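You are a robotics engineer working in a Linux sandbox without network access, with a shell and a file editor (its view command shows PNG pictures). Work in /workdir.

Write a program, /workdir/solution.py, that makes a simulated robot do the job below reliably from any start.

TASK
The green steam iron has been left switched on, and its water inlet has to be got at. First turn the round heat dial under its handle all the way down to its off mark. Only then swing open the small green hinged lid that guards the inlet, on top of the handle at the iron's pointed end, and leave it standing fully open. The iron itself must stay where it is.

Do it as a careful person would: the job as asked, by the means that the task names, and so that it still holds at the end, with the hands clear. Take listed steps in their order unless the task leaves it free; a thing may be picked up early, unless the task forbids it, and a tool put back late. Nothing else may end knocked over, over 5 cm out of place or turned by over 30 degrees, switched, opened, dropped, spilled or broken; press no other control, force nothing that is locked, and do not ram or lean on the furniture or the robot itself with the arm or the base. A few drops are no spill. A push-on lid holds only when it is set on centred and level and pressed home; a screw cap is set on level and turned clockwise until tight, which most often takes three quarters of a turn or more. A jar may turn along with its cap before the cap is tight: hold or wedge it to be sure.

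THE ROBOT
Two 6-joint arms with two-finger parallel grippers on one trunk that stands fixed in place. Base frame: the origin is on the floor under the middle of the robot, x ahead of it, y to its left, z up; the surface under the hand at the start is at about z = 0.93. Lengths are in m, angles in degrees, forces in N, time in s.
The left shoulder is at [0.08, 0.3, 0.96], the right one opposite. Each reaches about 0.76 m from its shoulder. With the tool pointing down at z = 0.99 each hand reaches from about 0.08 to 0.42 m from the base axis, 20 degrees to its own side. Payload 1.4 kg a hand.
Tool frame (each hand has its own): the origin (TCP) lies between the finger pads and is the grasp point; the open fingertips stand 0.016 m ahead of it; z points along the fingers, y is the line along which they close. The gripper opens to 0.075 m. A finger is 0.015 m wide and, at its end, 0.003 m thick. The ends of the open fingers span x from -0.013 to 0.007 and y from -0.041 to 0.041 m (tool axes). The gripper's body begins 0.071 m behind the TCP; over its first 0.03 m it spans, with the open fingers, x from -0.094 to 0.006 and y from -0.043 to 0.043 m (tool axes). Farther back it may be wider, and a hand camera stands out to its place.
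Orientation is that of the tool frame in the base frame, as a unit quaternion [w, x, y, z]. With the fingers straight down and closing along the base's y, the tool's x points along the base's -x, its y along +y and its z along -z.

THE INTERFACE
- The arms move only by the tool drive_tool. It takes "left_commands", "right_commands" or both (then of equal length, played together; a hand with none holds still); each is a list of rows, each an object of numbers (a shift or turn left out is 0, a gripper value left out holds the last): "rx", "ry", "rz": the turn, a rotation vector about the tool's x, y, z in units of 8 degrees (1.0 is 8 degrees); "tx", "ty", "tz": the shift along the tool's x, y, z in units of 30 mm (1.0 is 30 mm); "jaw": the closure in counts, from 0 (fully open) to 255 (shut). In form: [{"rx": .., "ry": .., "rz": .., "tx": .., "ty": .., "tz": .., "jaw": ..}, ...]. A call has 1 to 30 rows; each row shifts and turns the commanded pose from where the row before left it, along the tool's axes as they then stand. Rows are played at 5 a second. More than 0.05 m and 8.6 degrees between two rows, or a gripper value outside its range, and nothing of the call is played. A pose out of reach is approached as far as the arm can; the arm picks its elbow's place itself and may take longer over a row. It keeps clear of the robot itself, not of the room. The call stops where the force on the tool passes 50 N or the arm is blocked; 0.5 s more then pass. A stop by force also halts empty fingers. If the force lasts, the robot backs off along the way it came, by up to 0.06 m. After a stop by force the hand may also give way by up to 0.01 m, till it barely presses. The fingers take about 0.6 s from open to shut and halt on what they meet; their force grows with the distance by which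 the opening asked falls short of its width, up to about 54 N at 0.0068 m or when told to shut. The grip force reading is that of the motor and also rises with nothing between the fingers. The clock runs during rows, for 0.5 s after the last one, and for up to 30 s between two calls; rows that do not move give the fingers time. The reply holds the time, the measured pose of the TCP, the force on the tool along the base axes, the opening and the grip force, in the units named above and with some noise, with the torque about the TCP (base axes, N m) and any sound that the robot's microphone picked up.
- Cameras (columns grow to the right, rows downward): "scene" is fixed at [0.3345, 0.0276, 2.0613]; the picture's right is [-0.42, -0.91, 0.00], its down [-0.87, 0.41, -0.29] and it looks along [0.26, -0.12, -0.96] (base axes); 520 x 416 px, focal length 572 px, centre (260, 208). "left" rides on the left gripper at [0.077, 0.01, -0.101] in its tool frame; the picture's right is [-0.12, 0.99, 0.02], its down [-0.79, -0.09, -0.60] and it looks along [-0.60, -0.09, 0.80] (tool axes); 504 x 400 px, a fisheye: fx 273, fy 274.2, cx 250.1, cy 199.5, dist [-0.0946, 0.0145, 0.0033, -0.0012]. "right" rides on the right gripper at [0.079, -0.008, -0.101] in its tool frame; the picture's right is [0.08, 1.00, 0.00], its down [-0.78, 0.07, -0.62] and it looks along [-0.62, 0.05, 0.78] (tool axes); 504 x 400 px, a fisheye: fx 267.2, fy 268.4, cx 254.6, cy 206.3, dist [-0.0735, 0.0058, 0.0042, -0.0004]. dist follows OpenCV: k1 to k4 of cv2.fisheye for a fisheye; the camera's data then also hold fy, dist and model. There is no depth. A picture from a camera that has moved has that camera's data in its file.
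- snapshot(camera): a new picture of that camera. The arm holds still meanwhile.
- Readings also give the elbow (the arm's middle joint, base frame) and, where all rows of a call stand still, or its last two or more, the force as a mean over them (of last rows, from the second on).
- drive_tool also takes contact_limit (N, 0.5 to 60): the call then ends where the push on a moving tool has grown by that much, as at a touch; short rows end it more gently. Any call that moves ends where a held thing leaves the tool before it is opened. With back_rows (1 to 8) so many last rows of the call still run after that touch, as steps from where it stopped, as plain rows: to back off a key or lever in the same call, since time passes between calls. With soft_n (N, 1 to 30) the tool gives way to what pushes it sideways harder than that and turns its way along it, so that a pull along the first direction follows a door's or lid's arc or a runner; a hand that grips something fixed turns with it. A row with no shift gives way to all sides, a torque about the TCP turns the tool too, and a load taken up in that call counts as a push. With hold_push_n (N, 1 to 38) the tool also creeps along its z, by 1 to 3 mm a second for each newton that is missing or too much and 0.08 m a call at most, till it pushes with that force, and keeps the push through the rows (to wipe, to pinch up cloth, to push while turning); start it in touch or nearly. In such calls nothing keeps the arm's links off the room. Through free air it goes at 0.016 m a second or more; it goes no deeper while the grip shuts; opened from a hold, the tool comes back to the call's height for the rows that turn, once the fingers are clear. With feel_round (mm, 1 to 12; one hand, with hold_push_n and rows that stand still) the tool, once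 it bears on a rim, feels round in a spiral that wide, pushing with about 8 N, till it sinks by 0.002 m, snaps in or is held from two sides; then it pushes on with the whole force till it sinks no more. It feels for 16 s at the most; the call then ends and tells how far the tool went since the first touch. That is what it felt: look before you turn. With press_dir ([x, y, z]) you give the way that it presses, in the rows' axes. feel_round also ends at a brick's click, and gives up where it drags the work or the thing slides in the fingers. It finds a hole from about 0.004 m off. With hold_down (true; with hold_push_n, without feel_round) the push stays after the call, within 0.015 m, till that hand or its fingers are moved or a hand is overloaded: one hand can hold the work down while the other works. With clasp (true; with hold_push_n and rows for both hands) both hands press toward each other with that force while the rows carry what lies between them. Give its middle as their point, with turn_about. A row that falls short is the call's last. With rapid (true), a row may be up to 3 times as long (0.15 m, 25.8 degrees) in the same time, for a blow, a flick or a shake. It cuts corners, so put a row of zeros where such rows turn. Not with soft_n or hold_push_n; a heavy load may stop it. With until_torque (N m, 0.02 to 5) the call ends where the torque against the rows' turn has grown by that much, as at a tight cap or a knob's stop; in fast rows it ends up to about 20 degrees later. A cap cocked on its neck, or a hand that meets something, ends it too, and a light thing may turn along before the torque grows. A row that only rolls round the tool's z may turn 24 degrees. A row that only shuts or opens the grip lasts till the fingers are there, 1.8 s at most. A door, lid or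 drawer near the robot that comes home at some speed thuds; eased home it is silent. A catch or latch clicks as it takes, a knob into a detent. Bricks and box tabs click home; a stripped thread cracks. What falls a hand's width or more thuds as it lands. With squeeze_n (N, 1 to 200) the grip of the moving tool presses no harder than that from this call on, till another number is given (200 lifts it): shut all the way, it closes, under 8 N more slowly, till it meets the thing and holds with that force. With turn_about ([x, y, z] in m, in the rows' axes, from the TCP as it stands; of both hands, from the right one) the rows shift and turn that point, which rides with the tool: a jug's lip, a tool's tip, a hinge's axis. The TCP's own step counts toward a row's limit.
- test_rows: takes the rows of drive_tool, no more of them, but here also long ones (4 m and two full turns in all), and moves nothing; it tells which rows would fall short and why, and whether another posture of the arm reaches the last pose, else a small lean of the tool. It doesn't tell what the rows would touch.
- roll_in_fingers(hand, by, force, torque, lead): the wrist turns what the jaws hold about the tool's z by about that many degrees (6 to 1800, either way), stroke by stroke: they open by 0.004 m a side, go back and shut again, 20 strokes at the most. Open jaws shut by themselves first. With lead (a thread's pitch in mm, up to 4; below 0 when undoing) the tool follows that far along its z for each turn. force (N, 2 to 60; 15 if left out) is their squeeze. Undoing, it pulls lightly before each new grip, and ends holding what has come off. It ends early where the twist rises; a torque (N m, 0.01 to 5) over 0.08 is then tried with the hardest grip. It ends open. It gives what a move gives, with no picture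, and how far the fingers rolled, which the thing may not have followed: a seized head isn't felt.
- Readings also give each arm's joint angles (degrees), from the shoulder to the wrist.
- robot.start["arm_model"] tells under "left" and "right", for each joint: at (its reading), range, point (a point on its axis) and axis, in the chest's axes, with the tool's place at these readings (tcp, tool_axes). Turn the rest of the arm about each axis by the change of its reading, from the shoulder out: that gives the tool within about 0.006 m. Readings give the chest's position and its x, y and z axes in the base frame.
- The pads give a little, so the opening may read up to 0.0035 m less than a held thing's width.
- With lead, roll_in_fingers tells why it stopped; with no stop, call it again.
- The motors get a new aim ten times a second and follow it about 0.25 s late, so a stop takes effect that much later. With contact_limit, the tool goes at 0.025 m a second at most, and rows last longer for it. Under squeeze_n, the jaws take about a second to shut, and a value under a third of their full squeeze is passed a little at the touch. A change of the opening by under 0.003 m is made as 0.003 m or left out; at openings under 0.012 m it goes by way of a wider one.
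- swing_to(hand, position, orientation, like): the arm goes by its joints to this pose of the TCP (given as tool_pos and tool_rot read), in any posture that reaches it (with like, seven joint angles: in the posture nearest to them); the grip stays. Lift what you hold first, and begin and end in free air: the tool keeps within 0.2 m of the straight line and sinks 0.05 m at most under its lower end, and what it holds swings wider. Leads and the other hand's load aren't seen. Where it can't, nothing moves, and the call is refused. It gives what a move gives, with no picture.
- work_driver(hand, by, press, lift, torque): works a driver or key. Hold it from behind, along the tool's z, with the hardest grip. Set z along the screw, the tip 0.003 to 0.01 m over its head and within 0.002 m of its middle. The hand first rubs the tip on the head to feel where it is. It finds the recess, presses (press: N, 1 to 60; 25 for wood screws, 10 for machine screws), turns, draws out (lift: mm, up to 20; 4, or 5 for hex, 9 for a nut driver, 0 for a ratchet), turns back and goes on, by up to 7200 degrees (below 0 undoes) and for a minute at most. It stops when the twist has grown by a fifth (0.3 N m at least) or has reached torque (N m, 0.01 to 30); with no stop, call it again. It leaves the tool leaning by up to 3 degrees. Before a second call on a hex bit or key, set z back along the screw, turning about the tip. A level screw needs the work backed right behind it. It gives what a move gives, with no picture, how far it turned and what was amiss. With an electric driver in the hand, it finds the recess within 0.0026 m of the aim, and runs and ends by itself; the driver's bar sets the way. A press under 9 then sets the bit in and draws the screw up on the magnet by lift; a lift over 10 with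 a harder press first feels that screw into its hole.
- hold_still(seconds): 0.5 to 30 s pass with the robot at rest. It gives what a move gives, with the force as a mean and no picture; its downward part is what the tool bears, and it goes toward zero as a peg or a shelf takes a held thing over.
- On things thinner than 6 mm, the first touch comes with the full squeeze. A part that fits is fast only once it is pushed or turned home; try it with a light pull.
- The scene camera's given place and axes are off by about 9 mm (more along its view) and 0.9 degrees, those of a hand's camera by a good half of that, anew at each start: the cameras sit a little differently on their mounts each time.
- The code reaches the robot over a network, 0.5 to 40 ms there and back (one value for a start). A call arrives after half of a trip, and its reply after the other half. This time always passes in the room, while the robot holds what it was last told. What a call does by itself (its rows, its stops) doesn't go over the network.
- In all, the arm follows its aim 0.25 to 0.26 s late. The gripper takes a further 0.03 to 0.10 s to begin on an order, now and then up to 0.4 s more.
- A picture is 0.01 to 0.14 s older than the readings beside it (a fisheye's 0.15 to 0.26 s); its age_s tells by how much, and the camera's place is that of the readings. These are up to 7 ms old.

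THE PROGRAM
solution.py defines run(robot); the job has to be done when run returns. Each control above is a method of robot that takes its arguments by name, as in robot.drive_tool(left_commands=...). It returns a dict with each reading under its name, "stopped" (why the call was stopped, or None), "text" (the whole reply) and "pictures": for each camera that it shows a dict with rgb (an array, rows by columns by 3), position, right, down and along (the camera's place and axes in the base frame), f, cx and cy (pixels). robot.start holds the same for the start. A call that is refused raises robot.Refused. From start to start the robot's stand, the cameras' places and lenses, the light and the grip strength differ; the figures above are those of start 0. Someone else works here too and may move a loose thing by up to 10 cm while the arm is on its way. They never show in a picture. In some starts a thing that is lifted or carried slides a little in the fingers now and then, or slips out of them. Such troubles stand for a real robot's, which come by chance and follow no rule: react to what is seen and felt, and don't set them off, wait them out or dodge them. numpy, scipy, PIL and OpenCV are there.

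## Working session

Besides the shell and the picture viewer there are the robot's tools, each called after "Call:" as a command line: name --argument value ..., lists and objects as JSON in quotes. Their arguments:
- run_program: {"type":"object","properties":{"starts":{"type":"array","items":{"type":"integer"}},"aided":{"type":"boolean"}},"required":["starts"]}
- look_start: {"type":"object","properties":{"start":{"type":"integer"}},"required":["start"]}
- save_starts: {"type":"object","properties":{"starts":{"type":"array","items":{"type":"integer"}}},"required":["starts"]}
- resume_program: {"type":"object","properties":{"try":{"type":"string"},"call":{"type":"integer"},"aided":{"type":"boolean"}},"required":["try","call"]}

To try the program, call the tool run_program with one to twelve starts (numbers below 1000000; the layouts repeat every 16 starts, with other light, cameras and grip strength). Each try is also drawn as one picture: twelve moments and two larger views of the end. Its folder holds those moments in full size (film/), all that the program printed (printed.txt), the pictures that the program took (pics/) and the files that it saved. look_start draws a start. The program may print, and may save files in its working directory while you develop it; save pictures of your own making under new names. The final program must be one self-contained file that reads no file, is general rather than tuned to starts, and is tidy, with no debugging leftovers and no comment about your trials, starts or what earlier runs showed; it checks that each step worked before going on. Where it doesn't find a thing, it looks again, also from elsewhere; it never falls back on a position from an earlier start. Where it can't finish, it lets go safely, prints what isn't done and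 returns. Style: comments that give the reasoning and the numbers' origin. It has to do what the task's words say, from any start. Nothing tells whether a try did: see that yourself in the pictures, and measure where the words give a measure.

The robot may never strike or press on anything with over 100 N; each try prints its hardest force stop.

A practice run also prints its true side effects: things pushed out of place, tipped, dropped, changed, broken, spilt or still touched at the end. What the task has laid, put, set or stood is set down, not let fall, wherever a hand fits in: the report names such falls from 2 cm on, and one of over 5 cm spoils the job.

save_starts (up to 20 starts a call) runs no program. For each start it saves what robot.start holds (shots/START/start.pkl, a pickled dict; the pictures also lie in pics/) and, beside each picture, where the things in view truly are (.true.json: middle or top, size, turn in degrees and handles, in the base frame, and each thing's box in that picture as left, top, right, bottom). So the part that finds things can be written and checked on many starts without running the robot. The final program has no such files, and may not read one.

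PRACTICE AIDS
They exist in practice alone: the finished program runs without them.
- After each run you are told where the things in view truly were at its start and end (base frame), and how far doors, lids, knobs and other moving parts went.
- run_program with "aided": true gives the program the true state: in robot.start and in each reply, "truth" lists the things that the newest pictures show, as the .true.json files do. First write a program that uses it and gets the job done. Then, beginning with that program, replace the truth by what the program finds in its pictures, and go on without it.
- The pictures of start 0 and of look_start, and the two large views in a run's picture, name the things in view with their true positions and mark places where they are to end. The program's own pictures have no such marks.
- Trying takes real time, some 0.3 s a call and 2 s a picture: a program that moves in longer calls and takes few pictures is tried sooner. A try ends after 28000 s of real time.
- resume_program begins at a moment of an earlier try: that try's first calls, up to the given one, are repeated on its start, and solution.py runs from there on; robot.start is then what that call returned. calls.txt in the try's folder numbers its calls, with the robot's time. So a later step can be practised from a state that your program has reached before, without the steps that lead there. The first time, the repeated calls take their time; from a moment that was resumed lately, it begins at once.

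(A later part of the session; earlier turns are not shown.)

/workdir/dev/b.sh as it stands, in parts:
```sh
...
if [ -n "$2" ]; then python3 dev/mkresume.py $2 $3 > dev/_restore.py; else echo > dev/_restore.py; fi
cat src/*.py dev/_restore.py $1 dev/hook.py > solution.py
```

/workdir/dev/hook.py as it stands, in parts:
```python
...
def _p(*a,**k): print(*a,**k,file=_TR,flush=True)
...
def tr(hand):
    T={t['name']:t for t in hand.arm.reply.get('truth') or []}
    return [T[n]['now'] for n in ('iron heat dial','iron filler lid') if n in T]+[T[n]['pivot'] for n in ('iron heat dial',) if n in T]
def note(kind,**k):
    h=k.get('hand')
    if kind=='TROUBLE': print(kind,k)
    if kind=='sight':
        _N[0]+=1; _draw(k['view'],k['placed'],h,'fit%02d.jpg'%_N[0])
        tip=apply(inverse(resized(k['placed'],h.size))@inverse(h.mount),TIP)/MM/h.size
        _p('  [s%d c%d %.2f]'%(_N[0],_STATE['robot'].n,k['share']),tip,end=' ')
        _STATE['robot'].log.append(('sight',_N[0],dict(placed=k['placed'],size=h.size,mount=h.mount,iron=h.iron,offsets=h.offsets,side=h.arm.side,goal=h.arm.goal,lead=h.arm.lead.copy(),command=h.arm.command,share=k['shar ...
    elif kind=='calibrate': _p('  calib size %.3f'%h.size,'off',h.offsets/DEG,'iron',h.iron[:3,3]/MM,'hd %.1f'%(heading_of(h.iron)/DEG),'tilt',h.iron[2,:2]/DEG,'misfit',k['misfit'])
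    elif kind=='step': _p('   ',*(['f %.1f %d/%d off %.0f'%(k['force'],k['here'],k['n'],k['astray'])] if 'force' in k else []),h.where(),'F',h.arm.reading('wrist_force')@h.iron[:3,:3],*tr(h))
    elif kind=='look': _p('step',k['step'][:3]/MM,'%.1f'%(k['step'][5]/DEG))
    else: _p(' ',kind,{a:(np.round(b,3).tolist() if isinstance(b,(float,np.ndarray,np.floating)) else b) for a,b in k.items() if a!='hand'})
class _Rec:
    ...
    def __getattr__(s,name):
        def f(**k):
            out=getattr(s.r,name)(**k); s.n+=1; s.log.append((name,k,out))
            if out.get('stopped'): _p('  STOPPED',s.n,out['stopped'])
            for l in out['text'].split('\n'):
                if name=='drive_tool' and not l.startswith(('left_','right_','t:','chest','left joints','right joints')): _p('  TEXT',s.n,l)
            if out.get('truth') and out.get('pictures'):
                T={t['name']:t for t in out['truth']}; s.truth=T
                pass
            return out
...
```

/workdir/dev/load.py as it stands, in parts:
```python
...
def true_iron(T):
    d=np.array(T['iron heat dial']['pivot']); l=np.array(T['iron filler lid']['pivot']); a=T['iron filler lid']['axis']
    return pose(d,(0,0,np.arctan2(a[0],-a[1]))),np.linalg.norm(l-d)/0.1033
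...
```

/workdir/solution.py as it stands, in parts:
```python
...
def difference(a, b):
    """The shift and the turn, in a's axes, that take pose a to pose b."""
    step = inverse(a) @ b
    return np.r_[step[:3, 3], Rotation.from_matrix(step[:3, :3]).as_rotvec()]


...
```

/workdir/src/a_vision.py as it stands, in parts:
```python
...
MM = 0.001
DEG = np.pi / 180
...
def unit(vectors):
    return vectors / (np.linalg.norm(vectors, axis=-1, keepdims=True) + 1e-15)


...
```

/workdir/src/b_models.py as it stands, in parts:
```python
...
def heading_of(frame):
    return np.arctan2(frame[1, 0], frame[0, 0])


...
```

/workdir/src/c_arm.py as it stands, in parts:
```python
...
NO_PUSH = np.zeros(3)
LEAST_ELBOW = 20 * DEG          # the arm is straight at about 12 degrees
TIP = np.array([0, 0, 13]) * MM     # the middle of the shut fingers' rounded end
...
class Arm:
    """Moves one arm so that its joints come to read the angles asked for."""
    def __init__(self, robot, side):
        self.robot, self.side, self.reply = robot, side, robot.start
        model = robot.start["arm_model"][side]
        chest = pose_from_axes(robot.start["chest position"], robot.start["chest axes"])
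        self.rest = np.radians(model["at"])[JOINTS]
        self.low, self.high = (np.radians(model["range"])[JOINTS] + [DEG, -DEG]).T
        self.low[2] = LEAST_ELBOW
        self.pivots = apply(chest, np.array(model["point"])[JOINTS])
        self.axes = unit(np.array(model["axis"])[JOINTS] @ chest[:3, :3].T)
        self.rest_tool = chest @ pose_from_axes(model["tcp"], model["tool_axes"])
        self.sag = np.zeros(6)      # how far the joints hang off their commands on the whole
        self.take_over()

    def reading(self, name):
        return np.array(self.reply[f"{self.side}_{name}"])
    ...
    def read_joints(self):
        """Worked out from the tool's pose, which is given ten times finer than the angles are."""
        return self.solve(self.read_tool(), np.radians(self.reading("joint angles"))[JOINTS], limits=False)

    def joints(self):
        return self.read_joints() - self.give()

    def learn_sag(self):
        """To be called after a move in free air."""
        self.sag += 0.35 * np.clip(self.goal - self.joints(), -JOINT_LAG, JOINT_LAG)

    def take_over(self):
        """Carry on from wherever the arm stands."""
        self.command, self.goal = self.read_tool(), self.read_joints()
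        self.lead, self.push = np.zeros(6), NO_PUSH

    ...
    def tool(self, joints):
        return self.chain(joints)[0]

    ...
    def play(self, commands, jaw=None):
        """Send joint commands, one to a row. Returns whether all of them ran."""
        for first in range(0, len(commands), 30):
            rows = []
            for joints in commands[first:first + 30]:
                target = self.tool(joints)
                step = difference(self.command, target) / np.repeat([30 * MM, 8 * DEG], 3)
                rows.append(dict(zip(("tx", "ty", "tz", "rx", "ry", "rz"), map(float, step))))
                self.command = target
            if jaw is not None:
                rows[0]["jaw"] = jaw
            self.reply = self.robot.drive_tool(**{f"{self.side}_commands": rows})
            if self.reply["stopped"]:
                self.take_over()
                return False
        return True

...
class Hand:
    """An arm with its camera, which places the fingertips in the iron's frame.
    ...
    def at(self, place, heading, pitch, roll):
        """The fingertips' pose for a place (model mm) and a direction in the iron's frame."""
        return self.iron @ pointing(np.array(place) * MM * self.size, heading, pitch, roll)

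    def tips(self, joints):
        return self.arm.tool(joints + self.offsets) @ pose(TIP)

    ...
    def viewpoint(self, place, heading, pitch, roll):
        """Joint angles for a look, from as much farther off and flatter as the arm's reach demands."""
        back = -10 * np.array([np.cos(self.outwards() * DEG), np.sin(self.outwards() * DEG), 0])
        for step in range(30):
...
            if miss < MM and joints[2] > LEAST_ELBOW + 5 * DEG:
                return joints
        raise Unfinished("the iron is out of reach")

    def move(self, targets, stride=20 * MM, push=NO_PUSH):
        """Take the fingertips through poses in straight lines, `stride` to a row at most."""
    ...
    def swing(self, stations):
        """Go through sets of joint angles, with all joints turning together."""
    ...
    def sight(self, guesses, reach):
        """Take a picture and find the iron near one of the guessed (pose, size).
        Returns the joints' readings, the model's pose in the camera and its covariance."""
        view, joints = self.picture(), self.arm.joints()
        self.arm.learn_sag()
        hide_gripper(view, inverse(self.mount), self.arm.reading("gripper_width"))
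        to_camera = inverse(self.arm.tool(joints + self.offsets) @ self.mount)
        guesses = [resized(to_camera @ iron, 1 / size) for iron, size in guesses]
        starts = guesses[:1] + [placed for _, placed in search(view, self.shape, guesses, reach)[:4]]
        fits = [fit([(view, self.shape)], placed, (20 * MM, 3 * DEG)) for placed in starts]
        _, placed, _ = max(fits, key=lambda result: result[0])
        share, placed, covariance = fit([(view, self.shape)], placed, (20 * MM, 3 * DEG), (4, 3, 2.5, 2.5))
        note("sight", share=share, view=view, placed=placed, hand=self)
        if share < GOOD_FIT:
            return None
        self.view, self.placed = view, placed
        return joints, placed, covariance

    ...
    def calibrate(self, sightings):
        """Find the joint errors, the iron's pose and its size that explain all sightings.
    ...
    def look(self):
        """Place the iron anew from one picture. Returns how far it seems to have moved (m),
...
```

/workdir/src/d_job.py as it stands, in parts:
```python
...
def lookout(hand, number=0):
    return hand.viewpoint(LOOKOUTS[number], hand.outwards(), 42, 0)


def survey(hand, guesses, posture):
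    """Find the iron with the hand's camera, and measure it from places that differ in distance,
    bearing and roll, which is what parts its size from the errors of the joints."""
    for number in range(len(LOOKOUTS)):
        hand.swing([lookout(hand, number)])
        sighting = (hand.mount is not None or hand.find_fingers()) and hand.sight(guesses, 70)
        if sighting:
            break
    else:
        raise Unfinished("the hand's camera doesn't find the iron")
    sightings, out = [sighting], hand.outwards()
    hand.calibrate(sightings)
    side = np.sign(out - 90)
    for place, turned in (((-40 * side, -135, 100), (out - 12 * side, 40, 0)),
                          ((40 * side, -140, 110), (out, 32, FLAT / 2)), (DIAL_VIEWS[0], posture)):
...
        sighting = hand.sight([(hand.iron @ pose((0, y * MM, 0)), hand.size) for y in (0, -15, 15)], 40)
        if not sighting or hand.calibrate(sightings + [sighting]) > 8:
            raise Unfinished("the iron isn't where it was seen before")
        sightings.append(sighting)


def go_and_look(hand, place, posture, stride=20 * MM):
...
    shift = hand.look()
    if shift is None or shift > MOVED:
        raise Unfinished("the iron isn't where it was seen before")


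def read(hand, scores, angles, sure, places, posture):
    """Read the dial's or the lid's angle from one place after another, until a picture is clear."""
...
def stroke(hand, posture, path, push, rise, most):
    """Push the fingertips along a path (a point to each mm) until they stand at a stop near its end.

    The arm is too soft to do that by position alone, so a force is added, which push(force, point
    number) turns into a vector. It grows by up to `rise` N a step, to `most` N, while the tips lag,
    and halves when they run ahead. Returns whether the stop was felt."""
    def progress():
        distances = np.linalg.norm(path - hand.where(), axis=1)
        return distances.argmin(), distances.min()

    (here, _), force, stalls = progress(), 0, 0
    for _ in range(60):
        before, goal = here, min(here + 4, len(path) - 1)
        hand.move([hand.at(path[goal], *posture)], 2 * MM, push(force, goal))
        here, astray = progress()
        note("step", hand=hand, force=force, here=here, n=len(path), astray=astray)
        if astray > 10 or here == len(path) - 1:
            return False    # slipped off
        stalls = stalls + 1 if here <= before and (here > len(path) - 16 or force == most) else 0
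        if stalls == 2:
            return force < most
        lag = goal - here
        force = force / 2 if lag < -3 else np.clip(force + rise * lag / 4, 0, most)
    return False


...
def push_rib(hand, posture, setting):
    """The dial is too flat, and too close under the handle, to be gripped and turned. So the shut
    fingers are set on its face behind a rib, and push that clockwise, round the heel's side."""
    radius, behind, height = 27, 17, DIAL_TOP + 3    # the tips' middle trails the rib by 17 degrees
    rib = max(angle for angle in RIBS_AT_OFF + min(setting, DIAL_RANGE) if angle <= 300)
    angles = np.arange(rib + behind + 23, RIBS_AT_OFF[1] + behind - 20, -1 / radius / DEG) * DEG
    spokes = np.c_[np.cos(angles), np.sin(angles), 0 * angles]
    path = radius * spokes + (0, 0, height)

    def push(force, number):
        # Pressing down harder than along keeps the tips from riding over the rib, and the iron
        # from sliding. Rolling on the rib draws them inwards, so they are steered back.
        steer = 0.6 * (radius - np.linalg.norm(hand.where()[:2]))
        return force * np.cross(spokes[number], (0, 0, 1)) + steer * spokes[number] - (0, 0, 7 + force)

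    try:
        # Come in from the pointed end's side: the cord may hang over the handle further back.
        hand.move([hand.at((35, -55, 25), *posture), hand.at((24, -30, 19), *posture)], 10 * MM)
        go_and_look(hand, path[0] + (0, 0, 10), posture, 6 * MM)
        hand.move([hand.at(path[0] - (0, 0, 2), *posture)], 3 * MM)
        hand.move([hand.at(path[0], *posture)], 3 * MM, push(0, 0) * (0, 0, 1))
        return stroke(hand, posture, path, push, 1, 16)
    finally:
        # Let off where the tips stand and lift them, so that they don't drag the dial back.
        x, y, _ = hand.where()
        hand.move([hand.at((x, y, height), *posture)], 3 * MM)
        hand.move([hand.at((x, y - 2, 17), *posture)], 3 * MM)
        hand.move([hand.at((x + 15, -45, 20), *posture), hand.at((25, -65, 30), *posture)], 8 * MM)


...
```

```bash
cd /workdir && cat > /tmp/a.py <<'E'
exec(open('dev/load.py').read())
class R: pass
np.set_printoptions(precision=1)
for r,st,mount,iron,S,X in sorted(pickle.load(open('dev/resid.pkl','rb')),key=lambda e:int(e[0].split('start')[1])%16):
  ro=R(); ro.start=st; h=Hand(Arm(ro,'right')); h.mount=mount; h.iron=iron
  h.calibrate([S[k] for k in S if S[k][0][2]>40*DEG]); I,sc=true_iron({t['name']:t for t in st['truth']})
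  u=unit((I[:3,3]-h.arm.pivots[0])*(1,1,0)); e=(h.iron[:3,3]-I[:3,3])/MM
  print(r.ljust(12),h.offsets[1:]/DEG,'along %.1f lat %.1f z %.1f'%(e@u,np.cross(u,e)[2],e[2]),'hd %.1f'%((heading_of(h.iron)-heading_of(I))/DEG),'size %.3f'%(h.size/sc))
E
python /tmp/a.py
```

```text
010_start0   [ 0.  -0.3 -2.5 -1.6 -3.6] along 12.6 lat -0.0 z -1.6 hd 0.9 size 0.993
012_start16  [-0.1 -0.3 -2.2 -1.3 -3.1] along 11.4 lat -1.0 z -1.3 hd 0.4 size 0.991
010_start1   [-0.2  0.1  0.3 -0.  -1.5] along -0.4 lat -1.1 z 0.5 hd 0.3 size 0.989
011_start2   [ 0.1 -0.1 -1.7 -0.3  2.5] along 10.4 lat -1.6 z 0.0 hd 0.4 size 0.983
011_start3   [-0.2  0.1  3.4 -0.1 -1.9] along -12.2 lat 7.1 z 6.0 hd 0.8 size 0.981
011_start4   [-0.1 -0.1  1.4  1.4  1.3] along -4.7 lat -3.5 z 2.7 hd -0.7 size 0.975
011_start5   [-0.3  0.1  1.7 -0.8 -0. ] along -4.3 lat 5.9 z 4.0 hd 0.8 size 0.983
011_start6   [-0.1 -0.3 -1.  -1.  -3. ] along 5.6 lat -0.7 z 2.1 hd 0.4 size 0.989
012_start7   [-0.1  1.1  2.   1.2 -2.8] along -2.6 lat -7.0 z 4.2 hd -0.5 size 0.982
011_start8   [-0.2  0.2  4.4 -1.8 -0.7] along -15.4 lat 10.5 z 4.3 hd 0.3 size 0.986
012_start9   [-0.3 -0.2 -2.8 -1.7  0.2] along 15.6 lat 3.9 z 2.9 hd 1.3 size 0.989
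015_start25  [-0.1 -0.5 -3.2 -2.6 -0.6] along 17.6 lat 9.5 z 3.6 hd 2.3 size 0.989
015_start9   [-0.3 -0.3 -2.8 -1.6  0.4] along 16.7 lat 3.8 z 4.3 hd 1.0 size 0.990
012_start10  [ 0.2  0.   0.5 -0.1 -2.1] along -1.3 lat 0.4 z -0.3 hd 0.6 size 0.981
015_start10  [-0.1  0.2  0.6 -0.3 -2.5] along -2.2 lat 0.5 z -0.1 hd 0.9 size 0.982
015_start26  [-0.2 -0.3  0.6 -0.3 -2.6] along 0.2 lat 0.8 z 4.7 hd 0.8 size 0.980
015_start42  [-0.2 -0.1  1.  -0.5 -2.6] along -1.9 lat 1.1 z 1.5 hd 0.6 size 0.985
012_start11  [-0.1 -0.1  3.7 -2.9 -5.9] along -12.8 lat 18.2 z 7.3 hd 2.1 size 0.983
012_start12  [-0.  -0.1  0.7  0.9 -3.7] along -2.2 lat -6.0 z 1.2 hd -0.7 size 0.985
012_start13  [ 0.1  0.   1.1 -1.8 -0.8] along -1.2 lat 9.3 z 1.1 hd 1.0 size 0.985
012_start14  [ 0.   0.2  2.8 -2.3 -1.2] along -10.0 lat 13.9 z 0.8 hd 0.8 size 0.987
012_start15  [ 0.  -0.1  1.1 -0.1 -0.6] along -3.3 lat 1.6 z 1.8 hd 1.1 size 0.982
```

```bash
cd /workdir && cat > /tmp/a.py <<'E'
exec(open('dev/load.py').read())
class R: pass
np.set_printoptions(precision=1)
for r,st,mount,iron,S,X in sorted(pickle.load(open('dev/resid.pkl','rb')),key=lambda e:int(e[0].split('start')[1])%16):
  if int(r.split('start')[1]) not in (0,2,3,8,9,25,11,14,7): continue
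  ro=R(); ro.start=st; h=Hand(Arm(ro,'right')); h.mount=mount; h.iron=iron
  JOINT_DOUBT = np.array([0.02, .6, .8, 2, 2, 3]) * DEG
  m0=h.calibrate(list(S.values()))
  JOINT_DOUBT = np.array([0.02, 5, 8, 8, 4, 4]) * DEG
  m=h.calibrate(list(S.values())); I,sc=true_iron({t['name']:t for t in st['truth']})
  u=unit((I[:3,3]-h.arm.pivots[0])*(1,1,0)); e=(h.iron[:3,3]-I[:3,3])/MM
  print(r.ljust(12),'%.1f -> %.1f'%(m0,m),h.offsets[1:]/DEG,'along %.1f lat %.1f z %.1f'%(e@u,np.cross(u,e)[2],e[2]),'hd %.1f'%((heading_of(h.iron)-heading_of(I))/DEG),'size %.3f'%(h.size/sc))
E
python /tmp/a.py
```

```text
010_start0   1.9 -> 1.8 [ 0.5 -0.6 -2.8 -1.6 -3.5] along 14.2 lat 1.0 z -2.1 hd 0.9 size 0.989
011_start2   1.6 -> 1.6 [ 0.2 -0.3 -1.8  0.   2.9] along 10.9 lat -2.4 z 1.3 hd 0.0 size 0.979
011_start3   2.3 -> 2.3 [ 0.3 -1.1  3.8 -0.  -1.7] along -8.0 lat 6.5 z 9.4 hd 0.6 size 0.984
012_start7   1.6 -> 1.5 [-0.9  2.   1.8  1.  -2.8] along -6.8 lat -5.3 z 3.8 hd -0.4 size 0.978
011_start8   2.7 -> 2.3 [ 0.7 -1.6  5.4 -1.2  0.1] along -9.5 lat 7.1 z 5.8 hd -0.6 size 0.995
012_start9   3.9 -> 3.0 [ 0.5  2.1 -6.  -1.3  1. ] along 7.7 lat 4.8 z -7.6 hd 0.4 size 0.952
015_start25  5.9 -> 4.8 [ 0.7  2.8 -7.5 -1.7 -0.1] along 4.5 lat 9.5 z -8.2 hd 1.0 size 0.935
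015_start9   1.5 -> 1.5 [-0.7 -0.1 -2.8 -1.7  0.3] along 16.1 lat 4.2 z 7.5 hd 1.2 size 0.989
012_start11  3.6 -> 3.2 [ 1.6 -2.8  4.8 -2.8 -5.3] along -5.4 lat 17.0 z 6.7 hd 1.6 size 0.988
012_start14  1.7 -> 1.6 [ 0.2 -0.3  3.  -2.2 -1. ] along -8.0 lat 13.3 z 2.2 hd 0.7 size 0.992
```

```bash
cd /workdir && python - <<'E'
p='src/c_arm.py'; s=open(p).read()
s=s.replace("if miss < MM and joints[2] > LEAST_ELBOW + 5 * DEG:","if miss < MM and joints[2] > EASY_ELBOW:")
s=s.replace("LEAST_ELBOW = 20 * DEG          # the arm is straight at about 12 degrees","# The arm is straight at an elbow angle of 12 degrees; below 45 its readings get less true.\nLEAST_ELBOW, EASY_ELBOW = 20 * DEG, 45 * DEG")
s=s.replace("        self.arm.learn_sag()\n","")
s=s.replace('''        """To be called after a move in free air."""
        self.sag +=''','''        """To be called after a move in free air."""
        if self.adrift:
            self.command, self.adrift = self.tool(self.read_joints() + self.sag + self.lead), False
        else:
            self.sag +=''')
s=s.replace('''        self.take_over()

    def reading''','''        self.adrift = False         # whether the robot has changed the commanded pose by itself
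        self.take_over()

    def reading''')
s=s.replace('''            if self.reply["stopped"]:
''','''            self.adrift |= bool(self.reply["stopped"]) or "out of reach" in self.reply["text"]
            if self.reply["stopped"]:
''')
open(p,'w').write(s)
p='src/d_job.py'; s=open(p).read()
s=s.replace("        hand.swing([lookout(hand, number)])\n","        hand.swing([lookout(hand, number)])\n        hand.arm.learn_sag()\n")
s=s.replace("        hand.move([hand.tips(hand.viewpoint(place, *turned))])\n","        hand.move([hand.tips(hand.viewpoint(place, *turned))])\n        hand.arm.learn_sag()\n")
s=s.replace("    hand.move([hand.tips(hand.viewpoint(place, *posture))], stride)\n","    hand.move([hand.at(place, *posture)], stride)\n    hand.arm.learn_sag()\n")
s=s.replace("hand.calibrate(sightings + [sighting]) > 8:","hand.calibrate(sightings + [sighting]) > 4:")
s=s.replace('''        here, astray = progress()
        note("step", hand=hand, force=force, here=here, n=len(path), astray=astray)
''','''        hand.look()
        here, astray = progress()
        note("step", hand=hand, force=force, here=here, n=len(path), astray=astray, slid=difference(stood, hand.iron)[:3] / MM)
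''')
s=s.replace("    (here, _), force, stalls = progress(), 0, 0","    (here, _), force, stalls, stood = progress(), 0, 0, hand.iron")
s=s.replace("(0, 0, 7 + force)","(0, 0, max(4, 0.6 * force))")
s=s.replace("steer = 0.6 * (radius","steer = 0.3 * (radius")
s=s.replace("np.arange(rib + behind + 23,","np.arange(rib + behind + 17,")
open(p,'w').write(s)
p='dev/hook.py'; s=open(p).read()
s=s.replace("h.iron[:3,:3],*tr(h))","h.iron[:3,:3],*tr(h),*(['slid',k['slid'],'%.2f'%_STATE['share']] if 'slid' in k else []))")
s=s.replace("        _p('  [s%d c%d %.2f]'","        _STATE['share']=k['share']; _STATE['quiet']=any(f.name=='stroke' for f in _tb.extract_stack())\n        if not _STATE['quiet']: _p('  [s%d c%d %.2f]'")
s=s.replace("elif kind=='look': _p(","elif kind=='look': _STATE['quiet'] or _p(")
s=s.replace("'chest','left joints'","'chest','stops so far','left joints'")
open(p,'w').write(s)
E
cat > dev/tr.sh <<'E'
#!/bin/bash
sed -n "$2p" /workdir/runs/$1/trace.txt | sed -E 's/ 1[345]\.[0-9] \[0\./ [0./; s/\[0\.([0-9]+), (-?)0\.([0-9]+), [0-9.]+\]/\1 \2\3/; s/ +/ /g; s/\[ /[/g' | cut -c1-${3:-150}
E
cat src/*.py dev/hook.py > solution.py; python dev/t_paths.py 2 | awk '{$2=$2};1' | grep -c look
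```

```text
39
```

Call:
run_program --starts '[25,10]' --aided true

```text
start 25: the program ran to its end; ended at 145 s after 113 calls; force stops 0; side effects: none; picture: runs/017_start25/film.png
truly, at the start (base frame, m): iron heat dial middle [0.722, 0.036, 0.886], turned to 90.0 degrees (shut 0.0, open 270.0); iron filler lid middle [0.719, -0.062, 0.926], turned to 15.0 degrees (shut 0.0, open 85.0); measuring jug middle [0.548, -0.244, 0.896], turned 61.0 degrees; mobile phone middle [0.548, 0.602, 0.832], turned -125.0 degrees; steam iron middle [0.722, 0.02, 0.886], turned -92.0 degrees; iron cord middle [0.838, 0.286, 0.865]; iron steam button middle [0.721, 0.001, 0.943], slid to -0.0 (shut 0.0, open 0.004)
truly, at the end (base frame, m): iron heat dial middle [0.723, 0.035, 0.886], turned to 0.0 degrees (shut 0.0, open 270.0); iron filler lid middle [0.719, -0.055, 0.946], turned to 85.0 degrees (shut 0.0, open 85.0); measuring jug middle [0.548, -0.244, 0.896], turned 61.0 degrees; mobile phone middle [0.548, 0.602, 0.832], turned -125.0 degrees
truly, parts that move: iron heat dial turns from 0 (shut) to 270 (open) degrees: 90 at the start, -0 to 90 on the way, 0 at the end; iron filler lid turns from 0 (shut) to 85 (open) degrees: 15 at the start, 14.8 to 85 on the way, 85 at the end; iron steam button slides from 0 (shut) to 4 (open) mm: -0 at the start, -0 to -0 on the way, -0 at the end; iron spray button slides from 0 (shut) to 4 (open) mm: -0 at the start, -0 to -0 on the way, -0 at the end
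The dial is off and the lid stands fully open.

start 10: the program ran to its end; ended at 218 s after 149 calls; force stops 0; side effects: iron was pushed out of place; picture: runs/017_start10/film.png
truly, at the start (base frame, m): iron heat dial middle [0.718, -0.054, 0.912], turned to 90.0 degrees (shut 0.0, open 270.0); iron filler lid middle [0.708, -0.153, 0.953], turned to 15.0 degrees (shut 0.0, open 85.0); measuring jug middle [0.521, -0.308, 0.922], turned 132.0 degrees; mobile phone middle [0.61, 0.605, 0.856], turned -104.0 degrees
truly, at the end (base frame, m): iron heat dial middle [0.779, -0.026, 0.912], turned to 68.7 degrees (shut 0.0, open 270.0); iron filler lid middle [0.751, -0.122, 0.953], turned to 14.7 degrees (shut 0.0, open 85.0); measuring jug middle [0.521, -0.308, 0.922], turned 132.0 degrees
truly, parts that move: iron heat dial turns from 0 (shut) to 270 (open) degrees: 90 at the start, 68.6 to 90 on the way, 68.7 at the end; iron filler lid turns from 0 (shut) to 85 (open) degrees: 15 at the start, 14.7 to 15 on the way, 14.7 at the end; iron steam button slides from 0 (shut) to 4 (open) mm: -0 at the start, -0 to -0 on the way, -0 at the end; iron spray button slides from 0 (shut) to 4 (open) mm: -0 at the start, -0 to -0 on the way, -0 at the end
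TROUBLE {'why': "the iron isn't where it was seen before"}
TROUBLE {'why': 'neither arm reaches it'}
TROUBLE {'why': 'neither arm reaches it'}
The dial isn't off, so the lid was left alone: neither arm reaches it.
```

```bash
cd /workdir && wc -l src/*.py dev/hook.py && cat src/c_arm.py
```

```text
  273 src/a_vision.py
  167 src/b_models.py
  323 src/c_arm.py
  302 src/d_job.py
   49 dev/hook.py
 1114 total
# ---------------------------------------------------------------------------
# An arm
# ---------------------------------------------------------------------------

JOINTS = [0, 1, 3, 4, 5, 6]     # the readings list seven joints; the third is a dummy
# Friction leaves each joint this far short of its command, whichever way it last moved
# (medians of command against reading over many free moves).
JOINT_LAG = np.array([0.15, 0.62, 0.5, 0.53, 0.22, 0.32]) * DEG
# The joints are springs (N m/rad; commanding a press by these makes the force read true), so
# soft that a newton at the fingertips takes a centimetre of command.
STIFFNESS = np.array([80, 80, 80, 10, 10, 10])
# The camera shows give that the motors don't read: a share of the springs' strain, and some
# play in the two joints that gravity doesn't load.
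BENDING, PLAY = 0.06, np.array([0.13, 0, 0, 0, 0.1, 0]) * DEG
NO_PUSH = np.zeros(3)
# The arm is straight at an elbow angle of 12 degrees; below 45 its readings get less true.
LEAST_ELBOW, EASY_ELBOW = 20 * DEG, 45 * DEG
TIP = np.array([0, 0, 13]) * MM     # the middle of the shut fingers' rounded end
OUTSTRETCHED = np.array([30, 95, -20, 90, 0]) * DEG     # all joints but the first
OPEN, SHUT = 0, 255


class Arm:
    """Moves one arm so that its joints come to read the angles asked for."""

    def __init__(self, robot, side):
        self.robot, self.side, self.reply = robot, side, robot.start
        model = robot.start["arm_model"][side]
        chest = pose_from_axes(robot.start["chest position"], robot.start["chest axes"])
        self.rest = np.radians(model["at"])[JOINTS]
        self.low, self.high = (np.radians(model["range"])[JOINTS] + [DEG, -DEG]).T
        self.low[2] = LEAST_ELBOW
        self.pivots = apply(chest, np.array(model["point"])[JOINTS])
        self.axes = unit(np.array(model["axis"])[JOINTS] @ chest[:3, :3].T)
        self.rest_tool = chest @ pose_from_axes(model["tcp"], model["tool_axes"])
        self.sag = np.zeros(6)      # how far the joints hang off their commands on the whole
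        self.adrift = False         # whether the robot has changed the commanded pose by itself
        self.take_over()

    def reading(self, name):
        return np.array(self.reply[f"{self.side}_{name}"])

    def read_tool(self):
        return pose(self.reading("tool_pos"), Rotation.from_quat(np.roll(self.reading("tool_rot"), -1)).as_rotvec())

    def read_joints(self):
        """Worked out from the tool's pose, which is given ten times finer than the angles are."""
        return self.solve(self.read_tool(), np.radians(self.reading("joint angles"))[JOINTS], limits=False)

    def joints(self):
        return self.read_joints() - self.give()

    def learn_sag(self):
        """To be called after a move in free air."""
        if self.adrift:
            self.command, self.adrift = self.tool(self.read_joints() + self.sag + self.lead), False
        else:
            self.sag += 0.35 * np.clip(self.goal - self.joints(), -JOINT_LAG, JOINT_LAG)

    def take_over(self):
        """Carry on from wherever the arm stands."""
        self.command, self.goal = self.read_tool(), self.read_joints()
        self.lead, self.push = np.zeros(6), NO_PUSH

    def chain(self, joints):
        """The tool's pose, and a point and the direction of each joint's axis."""
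        moved, pivots, axes = np.eye(4), [], []
        for pivot, axis, angle in zip(self.pivots, self.axes, joints - self.rest):
            pivots.append(apply(moved, pivot))
            axes.append(moved[:3, :3] @ axis)
            turn = pose(turn=axis * angle)
            turn[:3, 3] = pivot - turn[:3, :3] @ pivot
            moved = moved @ turn
        return moved @ self.rest_tool, np.array(pivots), np.array(axes)

    def tool(self, joints):
        return self.chain(joints)[0]

    def solve(self, target, joints, limits=True):
        """The joint angles, near the given ones, that come closest to a tool pose."""
        low, high = (self.low, self.high) if limits else (-np.inf, np.inf)
        for _ in range(40):
            tool, pivots, axes = self.chain(joints)
            # A turn counts as the way that it moves the wrist, 0.2 m behind the tool.
            miss = (difference(tool, target).reshape(2, 3) @ tool[:3, :3].T * [[1], [0.2]]).ravel()
            rates = np.vstack([np.cross(axes, tool[:3, 3] - pivots).T, 0.2 * axes.T])
            for _ in range(2):      # once more without the joints that press on their limits
                step = np.linalg.solve(rates.T @ rates + 1e-4 * np.eye(6), rates.T @ miss)
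                rates[:, np.where(step < 0, joints <= low, joints >= high)] = 0
            if abs(step).max() < 2e-5:
                break
            joints = (joints + step * min(1, 0.3 / abs(step).max())).clip(low, high)
        return joints

    def play(self, commands, jaw=None):
        """Send joint commands, one to a row. Returns whether all of them ran."""
        for first in range(0, len(commands), 30):
            rows = []
            for joints in commands[first:first + 30]:
                target = self.tool(joints)
                step = difference(self.command, target) / np.repeat([30 * MM, 8 * DEG], 3)
                rows.append(dict(zip(("tx", "ty", "tz", "rx", "ry", "rz"), map(float, step))))
                self.command = target
            if jaw is not None:
                rows[0]["jaw"] = jaw
            self.reply = self.robot.drive_tool(**{f"{self.side}_commands": rows})
            self.adrift |= bool(self.reply["stopped"]) or "out of reach" in self.reply["text"]
            if self.reply["stopped"]:
                self.take_over()
                return False
        return True

    def strain(self):
        """How far the commands must lead the joints for the fingertips to give their push."""
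        tool, pivots, axes = self.chain(self.goal)
        return np.cross(axes, apply(tool, TIP) - pivots) @ self.push / STIFFNESS

    def give(self):
        return BENDING * self.strain() + PLAY * np.clip((self.lead + self.strain()) / JOINT_LAG, -1, 1)

    def aim(self):
        """The command that holds the joints at their goal."""
        return self.goal + self.sag + self.lead + self.strain() + self.give()

    def follow(self, path, push=NO_PUSH):
        """Go through joint angles, one set to a row, while the fingertips' push (N, base axes)
        changes evenly to the one given. Each command also leads by the joint's lag."""
        rows = max(len(path), int(np.linalg.norm(push - self.push) / 1.2) + 1)
        path = interp1d(np.linspace(0, 1, len(path) + 1), [self.goal, *path], axis=0)(np.linspace(0, 1, rows + 1))
        commands = []
        for joints, self.push in zip(path[1:], np.linspace(self.push, push, rows + 1)[1:]):
            # The lead swaps sides over the first 0.15 degrees of a joint's way back.
            share = np.minimum(abs(joints - self.goal) / (0.15 * DEG), 1)
            self.lead += share * (np.sign(joints - self.goal) * JOINT_LAG - self.lead)
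            self.goal = joints
            commands.append(self.aim())
        return self.play(commands + 2 * commands[-1:])      # time to come to rest

    def set_jaw(self, jaw):
        self.play([self.aim()] * 5, jaw)


# ---------------------------------------------------------------------------
# Hand and eye
# ---------------------------------------------------------------------------

# The readings are off mainly by a fixed angle at each joint, most at the wrist; with those
# known they give the camera's pose to about 0.7 mm and 0.15 degrees. An error of the first
# joint only shifts where the iron seems to be, so it needn't be known.
JOINT_DOUBT = np.array([0.02, 0.6, 0.8, 2, 2, 3]) * DEG
POSE_NOISE = np.repeat([0.7 * MM, 0.15 * DEG], 3)
USUAL_SIZE, SIZE_DOUBT = 0.95, 0.07
GOOD_FIT = 0.55


class Hand:
    """An arm with its camera, which places the fingertips in the iron's frame.

    Each look gives the iron's pose relative to the camera. From several looks follow the iron's
    size and the errors of the joints' readings, and then the iron's place for this arm."""

    def __init__(self, arm):
        self.arm = arm
        self.offsets = np.zeros(6)      # true joint angles less their readings
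        self.size = USUAL_SIZE
        self.iron = None                # the iron's pose in the base frame
        self.mount = None               # the camera's pose in the tool frame
        self.shape = iron_shape()
        self.view = self.placed = None  # the last picture, and the model's pose in it
        self.raised = None              # joint angles with the hand lifted near the trunk

    # -- moving

    def at(self, place, heading, pitch, roll):
        """The fingertips' pose for a place (model mm) and a direction in the iron's frame."""
        return self.iron @ pointing(np.array(place) * MM * self.size, heading, pitch, roll)

    def tips(self, joints):
        return self.arm.tool(joints + self.offsets) @ pose(TIP)

    def where(self):
        """The fingertips' place on the model (mm), by the readings."""
        return (inverse(self.iron) @ self.tips(self.arm.joints()))[:3, 3] / (MM * self.size)

    def joints_for(self, tips, near):
        """Joint angles for a pose of the fingertips, and by how much they miss its place (m)."""
        joints = self.arm.solve(tips @ pose(-TIP), near + self.offsets)
        joints = (joints - self.offsets).clip(self.arm.low, self.arm.high)
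        return joints, np.linalg.norm(difference(self.tips(joints), tips)[:3])

    def reaching(self, tips):
        """Like joints_for, but found from a typical outstretched posture."""
        x, y, _ = tips[:3, 3] - self.arm.pivots[0]
        return self.joints_for(tips, np.r_[np.arctan2(y, x) * self.arm.axes[0, 2], OUTSTRETCHED])

    def outwards(self):
        """The heading from the shoulder to the iron, in the iron's frame (degrees)."""
        x, y, _ = -apply(inverse(self.iron), self.arm.pivots[0])
        return np.arctan2(y, x) / DEG

    def viewpoint(self, place, heading, pitch, roll):
        """Joint angles for a look, from as much farther off and flatter as the arm's reach demands."""
        back = -10 * np.array([np.cos(self.outwards() * DEG), np.sin(self.outwards() * DEG), 0])
        for step in range(30):
            joints, miss = self.reaching(self.at(place + step * back, heading, pitch - 1.5 * step, roll))
            if miss < MM and joints[2] > EASY_ELBOW:
                return joints
        raise Unfinished("the iron is out of reach")

    def move(self, targets, stride=20 * MM, push=NO_PUSH):
        """Take the fingertips through poses in straight lines, `stride` to a row at most."""
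        path = [self.arm.goal]
        for target in targets:
            start = self.tips(path[-1])
            way = difference(start, target)
            rows = int(max(np.linalg.norm(way[:3]) / stride, np.linalg.norm(way[3:]) / (5.5 * DEG))) + 1
            for share in np.arange(1, rows + 1) / rows:
                joints, miss = self.joints_for(start @ pose(share * way[:3], share * way[3:]), path[-1])
                if miss > 8 * MM:
                    raise Unfinished("the iron is out of reach")
                path.append(joints)
        if not self.arm.follow(path[1:], self.iron[:3, :3] @ push):
            raise Unfinished("the arm met something on its way")

    def swing(self, stations):
        """Go through sets of joint angles, with all joints turning together."""
        path = [self.arm.goal]
        for joints in stations:
            tools = [self.arm.tool(each) for each in np.linspace(path[-1], joints, 21)]
            steps = np.array([difference(a, b) for a, b in zip(tools, tools[1:])]).reshape(-1, 2, 3)
            rows = int(20 * (np.linalg.norm(steps, axis=2) / [26 * MM, 5 * DEG]).max()) + 1
            path.extend(np.linspace(path[-1], joints, rows + 1)[1:])
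        if not self.arm.follow(path[1:]):
            raise Unfinished("the arm met something on its way")

    # -- seeing

    def picture(self):
        return View(self.arm.robot.snapshot(camera=self.arm.side)["pictures"][self.arm.side])

    def find_fingers(self):
        """Correct the camera's given place on the gripper from how the fingers appear, open and
        shut: their known gap gives the distance. They are left shut, as a single finger."""
        sightings = []
        for jaw in (OPEN, SHUT):
            self.arm.set_jaw(jaw)
            sightings.append((self.picture(), finger_shape(self.arm.reading("gripper_width"))))
        given = inverse(sightings[-1][0].frame) @ self.arm.read_tool()
        # The given place is off by up to a centimetre, the given axes only by half a degree.
        _, slid = search(*sightings[0], [given @ pose((-0.6 * d, 0, 0.8 * d)) for d in np.arange(-8, 9, 4) * MM], 30)[0]
        tool = pose(slid[:3, 3] - given[:3, 3]) @ given
        for view, _ in sightings:
            hide_gripper(view, tool)
        share, tool, _ = fit(sightings, tool, (5 * MM, 0.1 * DEG))
        if share < GOOD_FIT:
            return False
        self.mount = inverse(tool)
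        return True

    def sight(self, guesses, reach):
        """Take a picture and find the iron near one of the guessed (pose, size).
        Returns the joints' readings, the model's pose in the camera and its covariance."""
        view, joints = self.picture(), self.arm.joints()
        hide_gripper(view, inverse(self.mount), self.arm.reading("gripper_width"))
        to_camera = inverse(self.arm.tool(joints + self.offsets) @ self.mount)
        guesses = [resized(to_camera @ iron, 1 / size) for iron, size in guesses]
        starts = guesses[:1] + [placed for _, placed in search(view, self.shape, guesses, reach)[:4]]
        fits = [fit([(view, self.shape)], placed, (20 * MM, 3 * DEG)) for placed in starts]
        _, placed, _ = max(fits, key=lambda result: result[0])
        share, placed, covariance = fit([(view, self.shape)], placed, (20 * MM, 3 * DEG), (4, 3, 2.5, 2.5))
        note("sight", share=share, view=view, placed=placed, hand=self)
        if share < GOOD_FIT:
            return None
        self.view, self.placed = view, placed
        return joints, placed, covariance

    def misfit(self, sighting, offsets, iron, size):
        """How far a sighting is from what these values predict, in standard deviations."""
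        joints, placed, covariance = sighting
        expected = resized(inverse(self.arm.tool(joints + offsets) @ self.mount) @ iron, 1 / size)
        # The arm's noise turns the camera about itself, which both turns and shifts the iron.
        lever = np.eye(6)
        lever[:3, 3:] = np.cross(np.eye(3), inverse(placed)[:3, 3])
        # Neighbouring outline points err alike: about four count as one.
        spread = 4 * covariance + (lever * POSE_NOISE ** 2) @ lever.T
        return np.linalg.solve(np.linalg.cholesky(spread), difference(placed, expected))

    def calibrate(self, sightings):
        """Find the joint errors, the iron's pose and its size that explain all sightings.
        Returns the worst one's misfit, which is large if the iron was moved between them."""
        level = levelled(self.iron)

        def unpack(values):
            return values[:6], level @ pose(values[6:9], values[9:12]), USUAL_SIZE + values[12]

        def misfits(values):
            return np.array([self.misfit(each, *unpack(values)) for each in sightings])

        doubt = np.r_[JOINT_DOUBT, 0.2, 0.2, 0.2, 0.4 * DEG, 0.4 * DEG, 1, SIZE_DOUBT]
        first = np.r_[self.offsets, np.zeros(6), self.size - USUAL_SIZE]
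        best = least_squares(lambda values: np.r_[misfits(values).ravel(), values / doubt], first, method="lm").x
        self.offsets, self.iron, self.size = unpack(best)
        note("calibrate", hand=self, misfit=np.linalg.norm(misfits(best), axis=1))
        return np.linalg.norm(misfits(best), axis=1).max()

    def look(self):
        """Place the iron anew from one picture. Returns how far it seems to have moved (m),
        or None if it isn't near where it was."""
        sighting = self.sight([(self.iron, self.size)], 24)
        if sighting is None:
            return None
        doubt = np.r_[6 * MM, 6 * MM, 3 * MM, 0.15 * DEG, 0.15 * DEG, 3 * DEG]

        def misfit(step):
            return np.r_[self.misfit(sighting, self.offsets, self.iron @ pose(step[:3], step[3:]), self.size),
                         step / doubt]

        step = least_squares(misfit, np.zeros(6), method="lm").x
        self.iron = self.iron @ pose(step[:3], step[3:])
        note("look", hand=self, step=step)
        return np.linalg.norm(step[:3])
```

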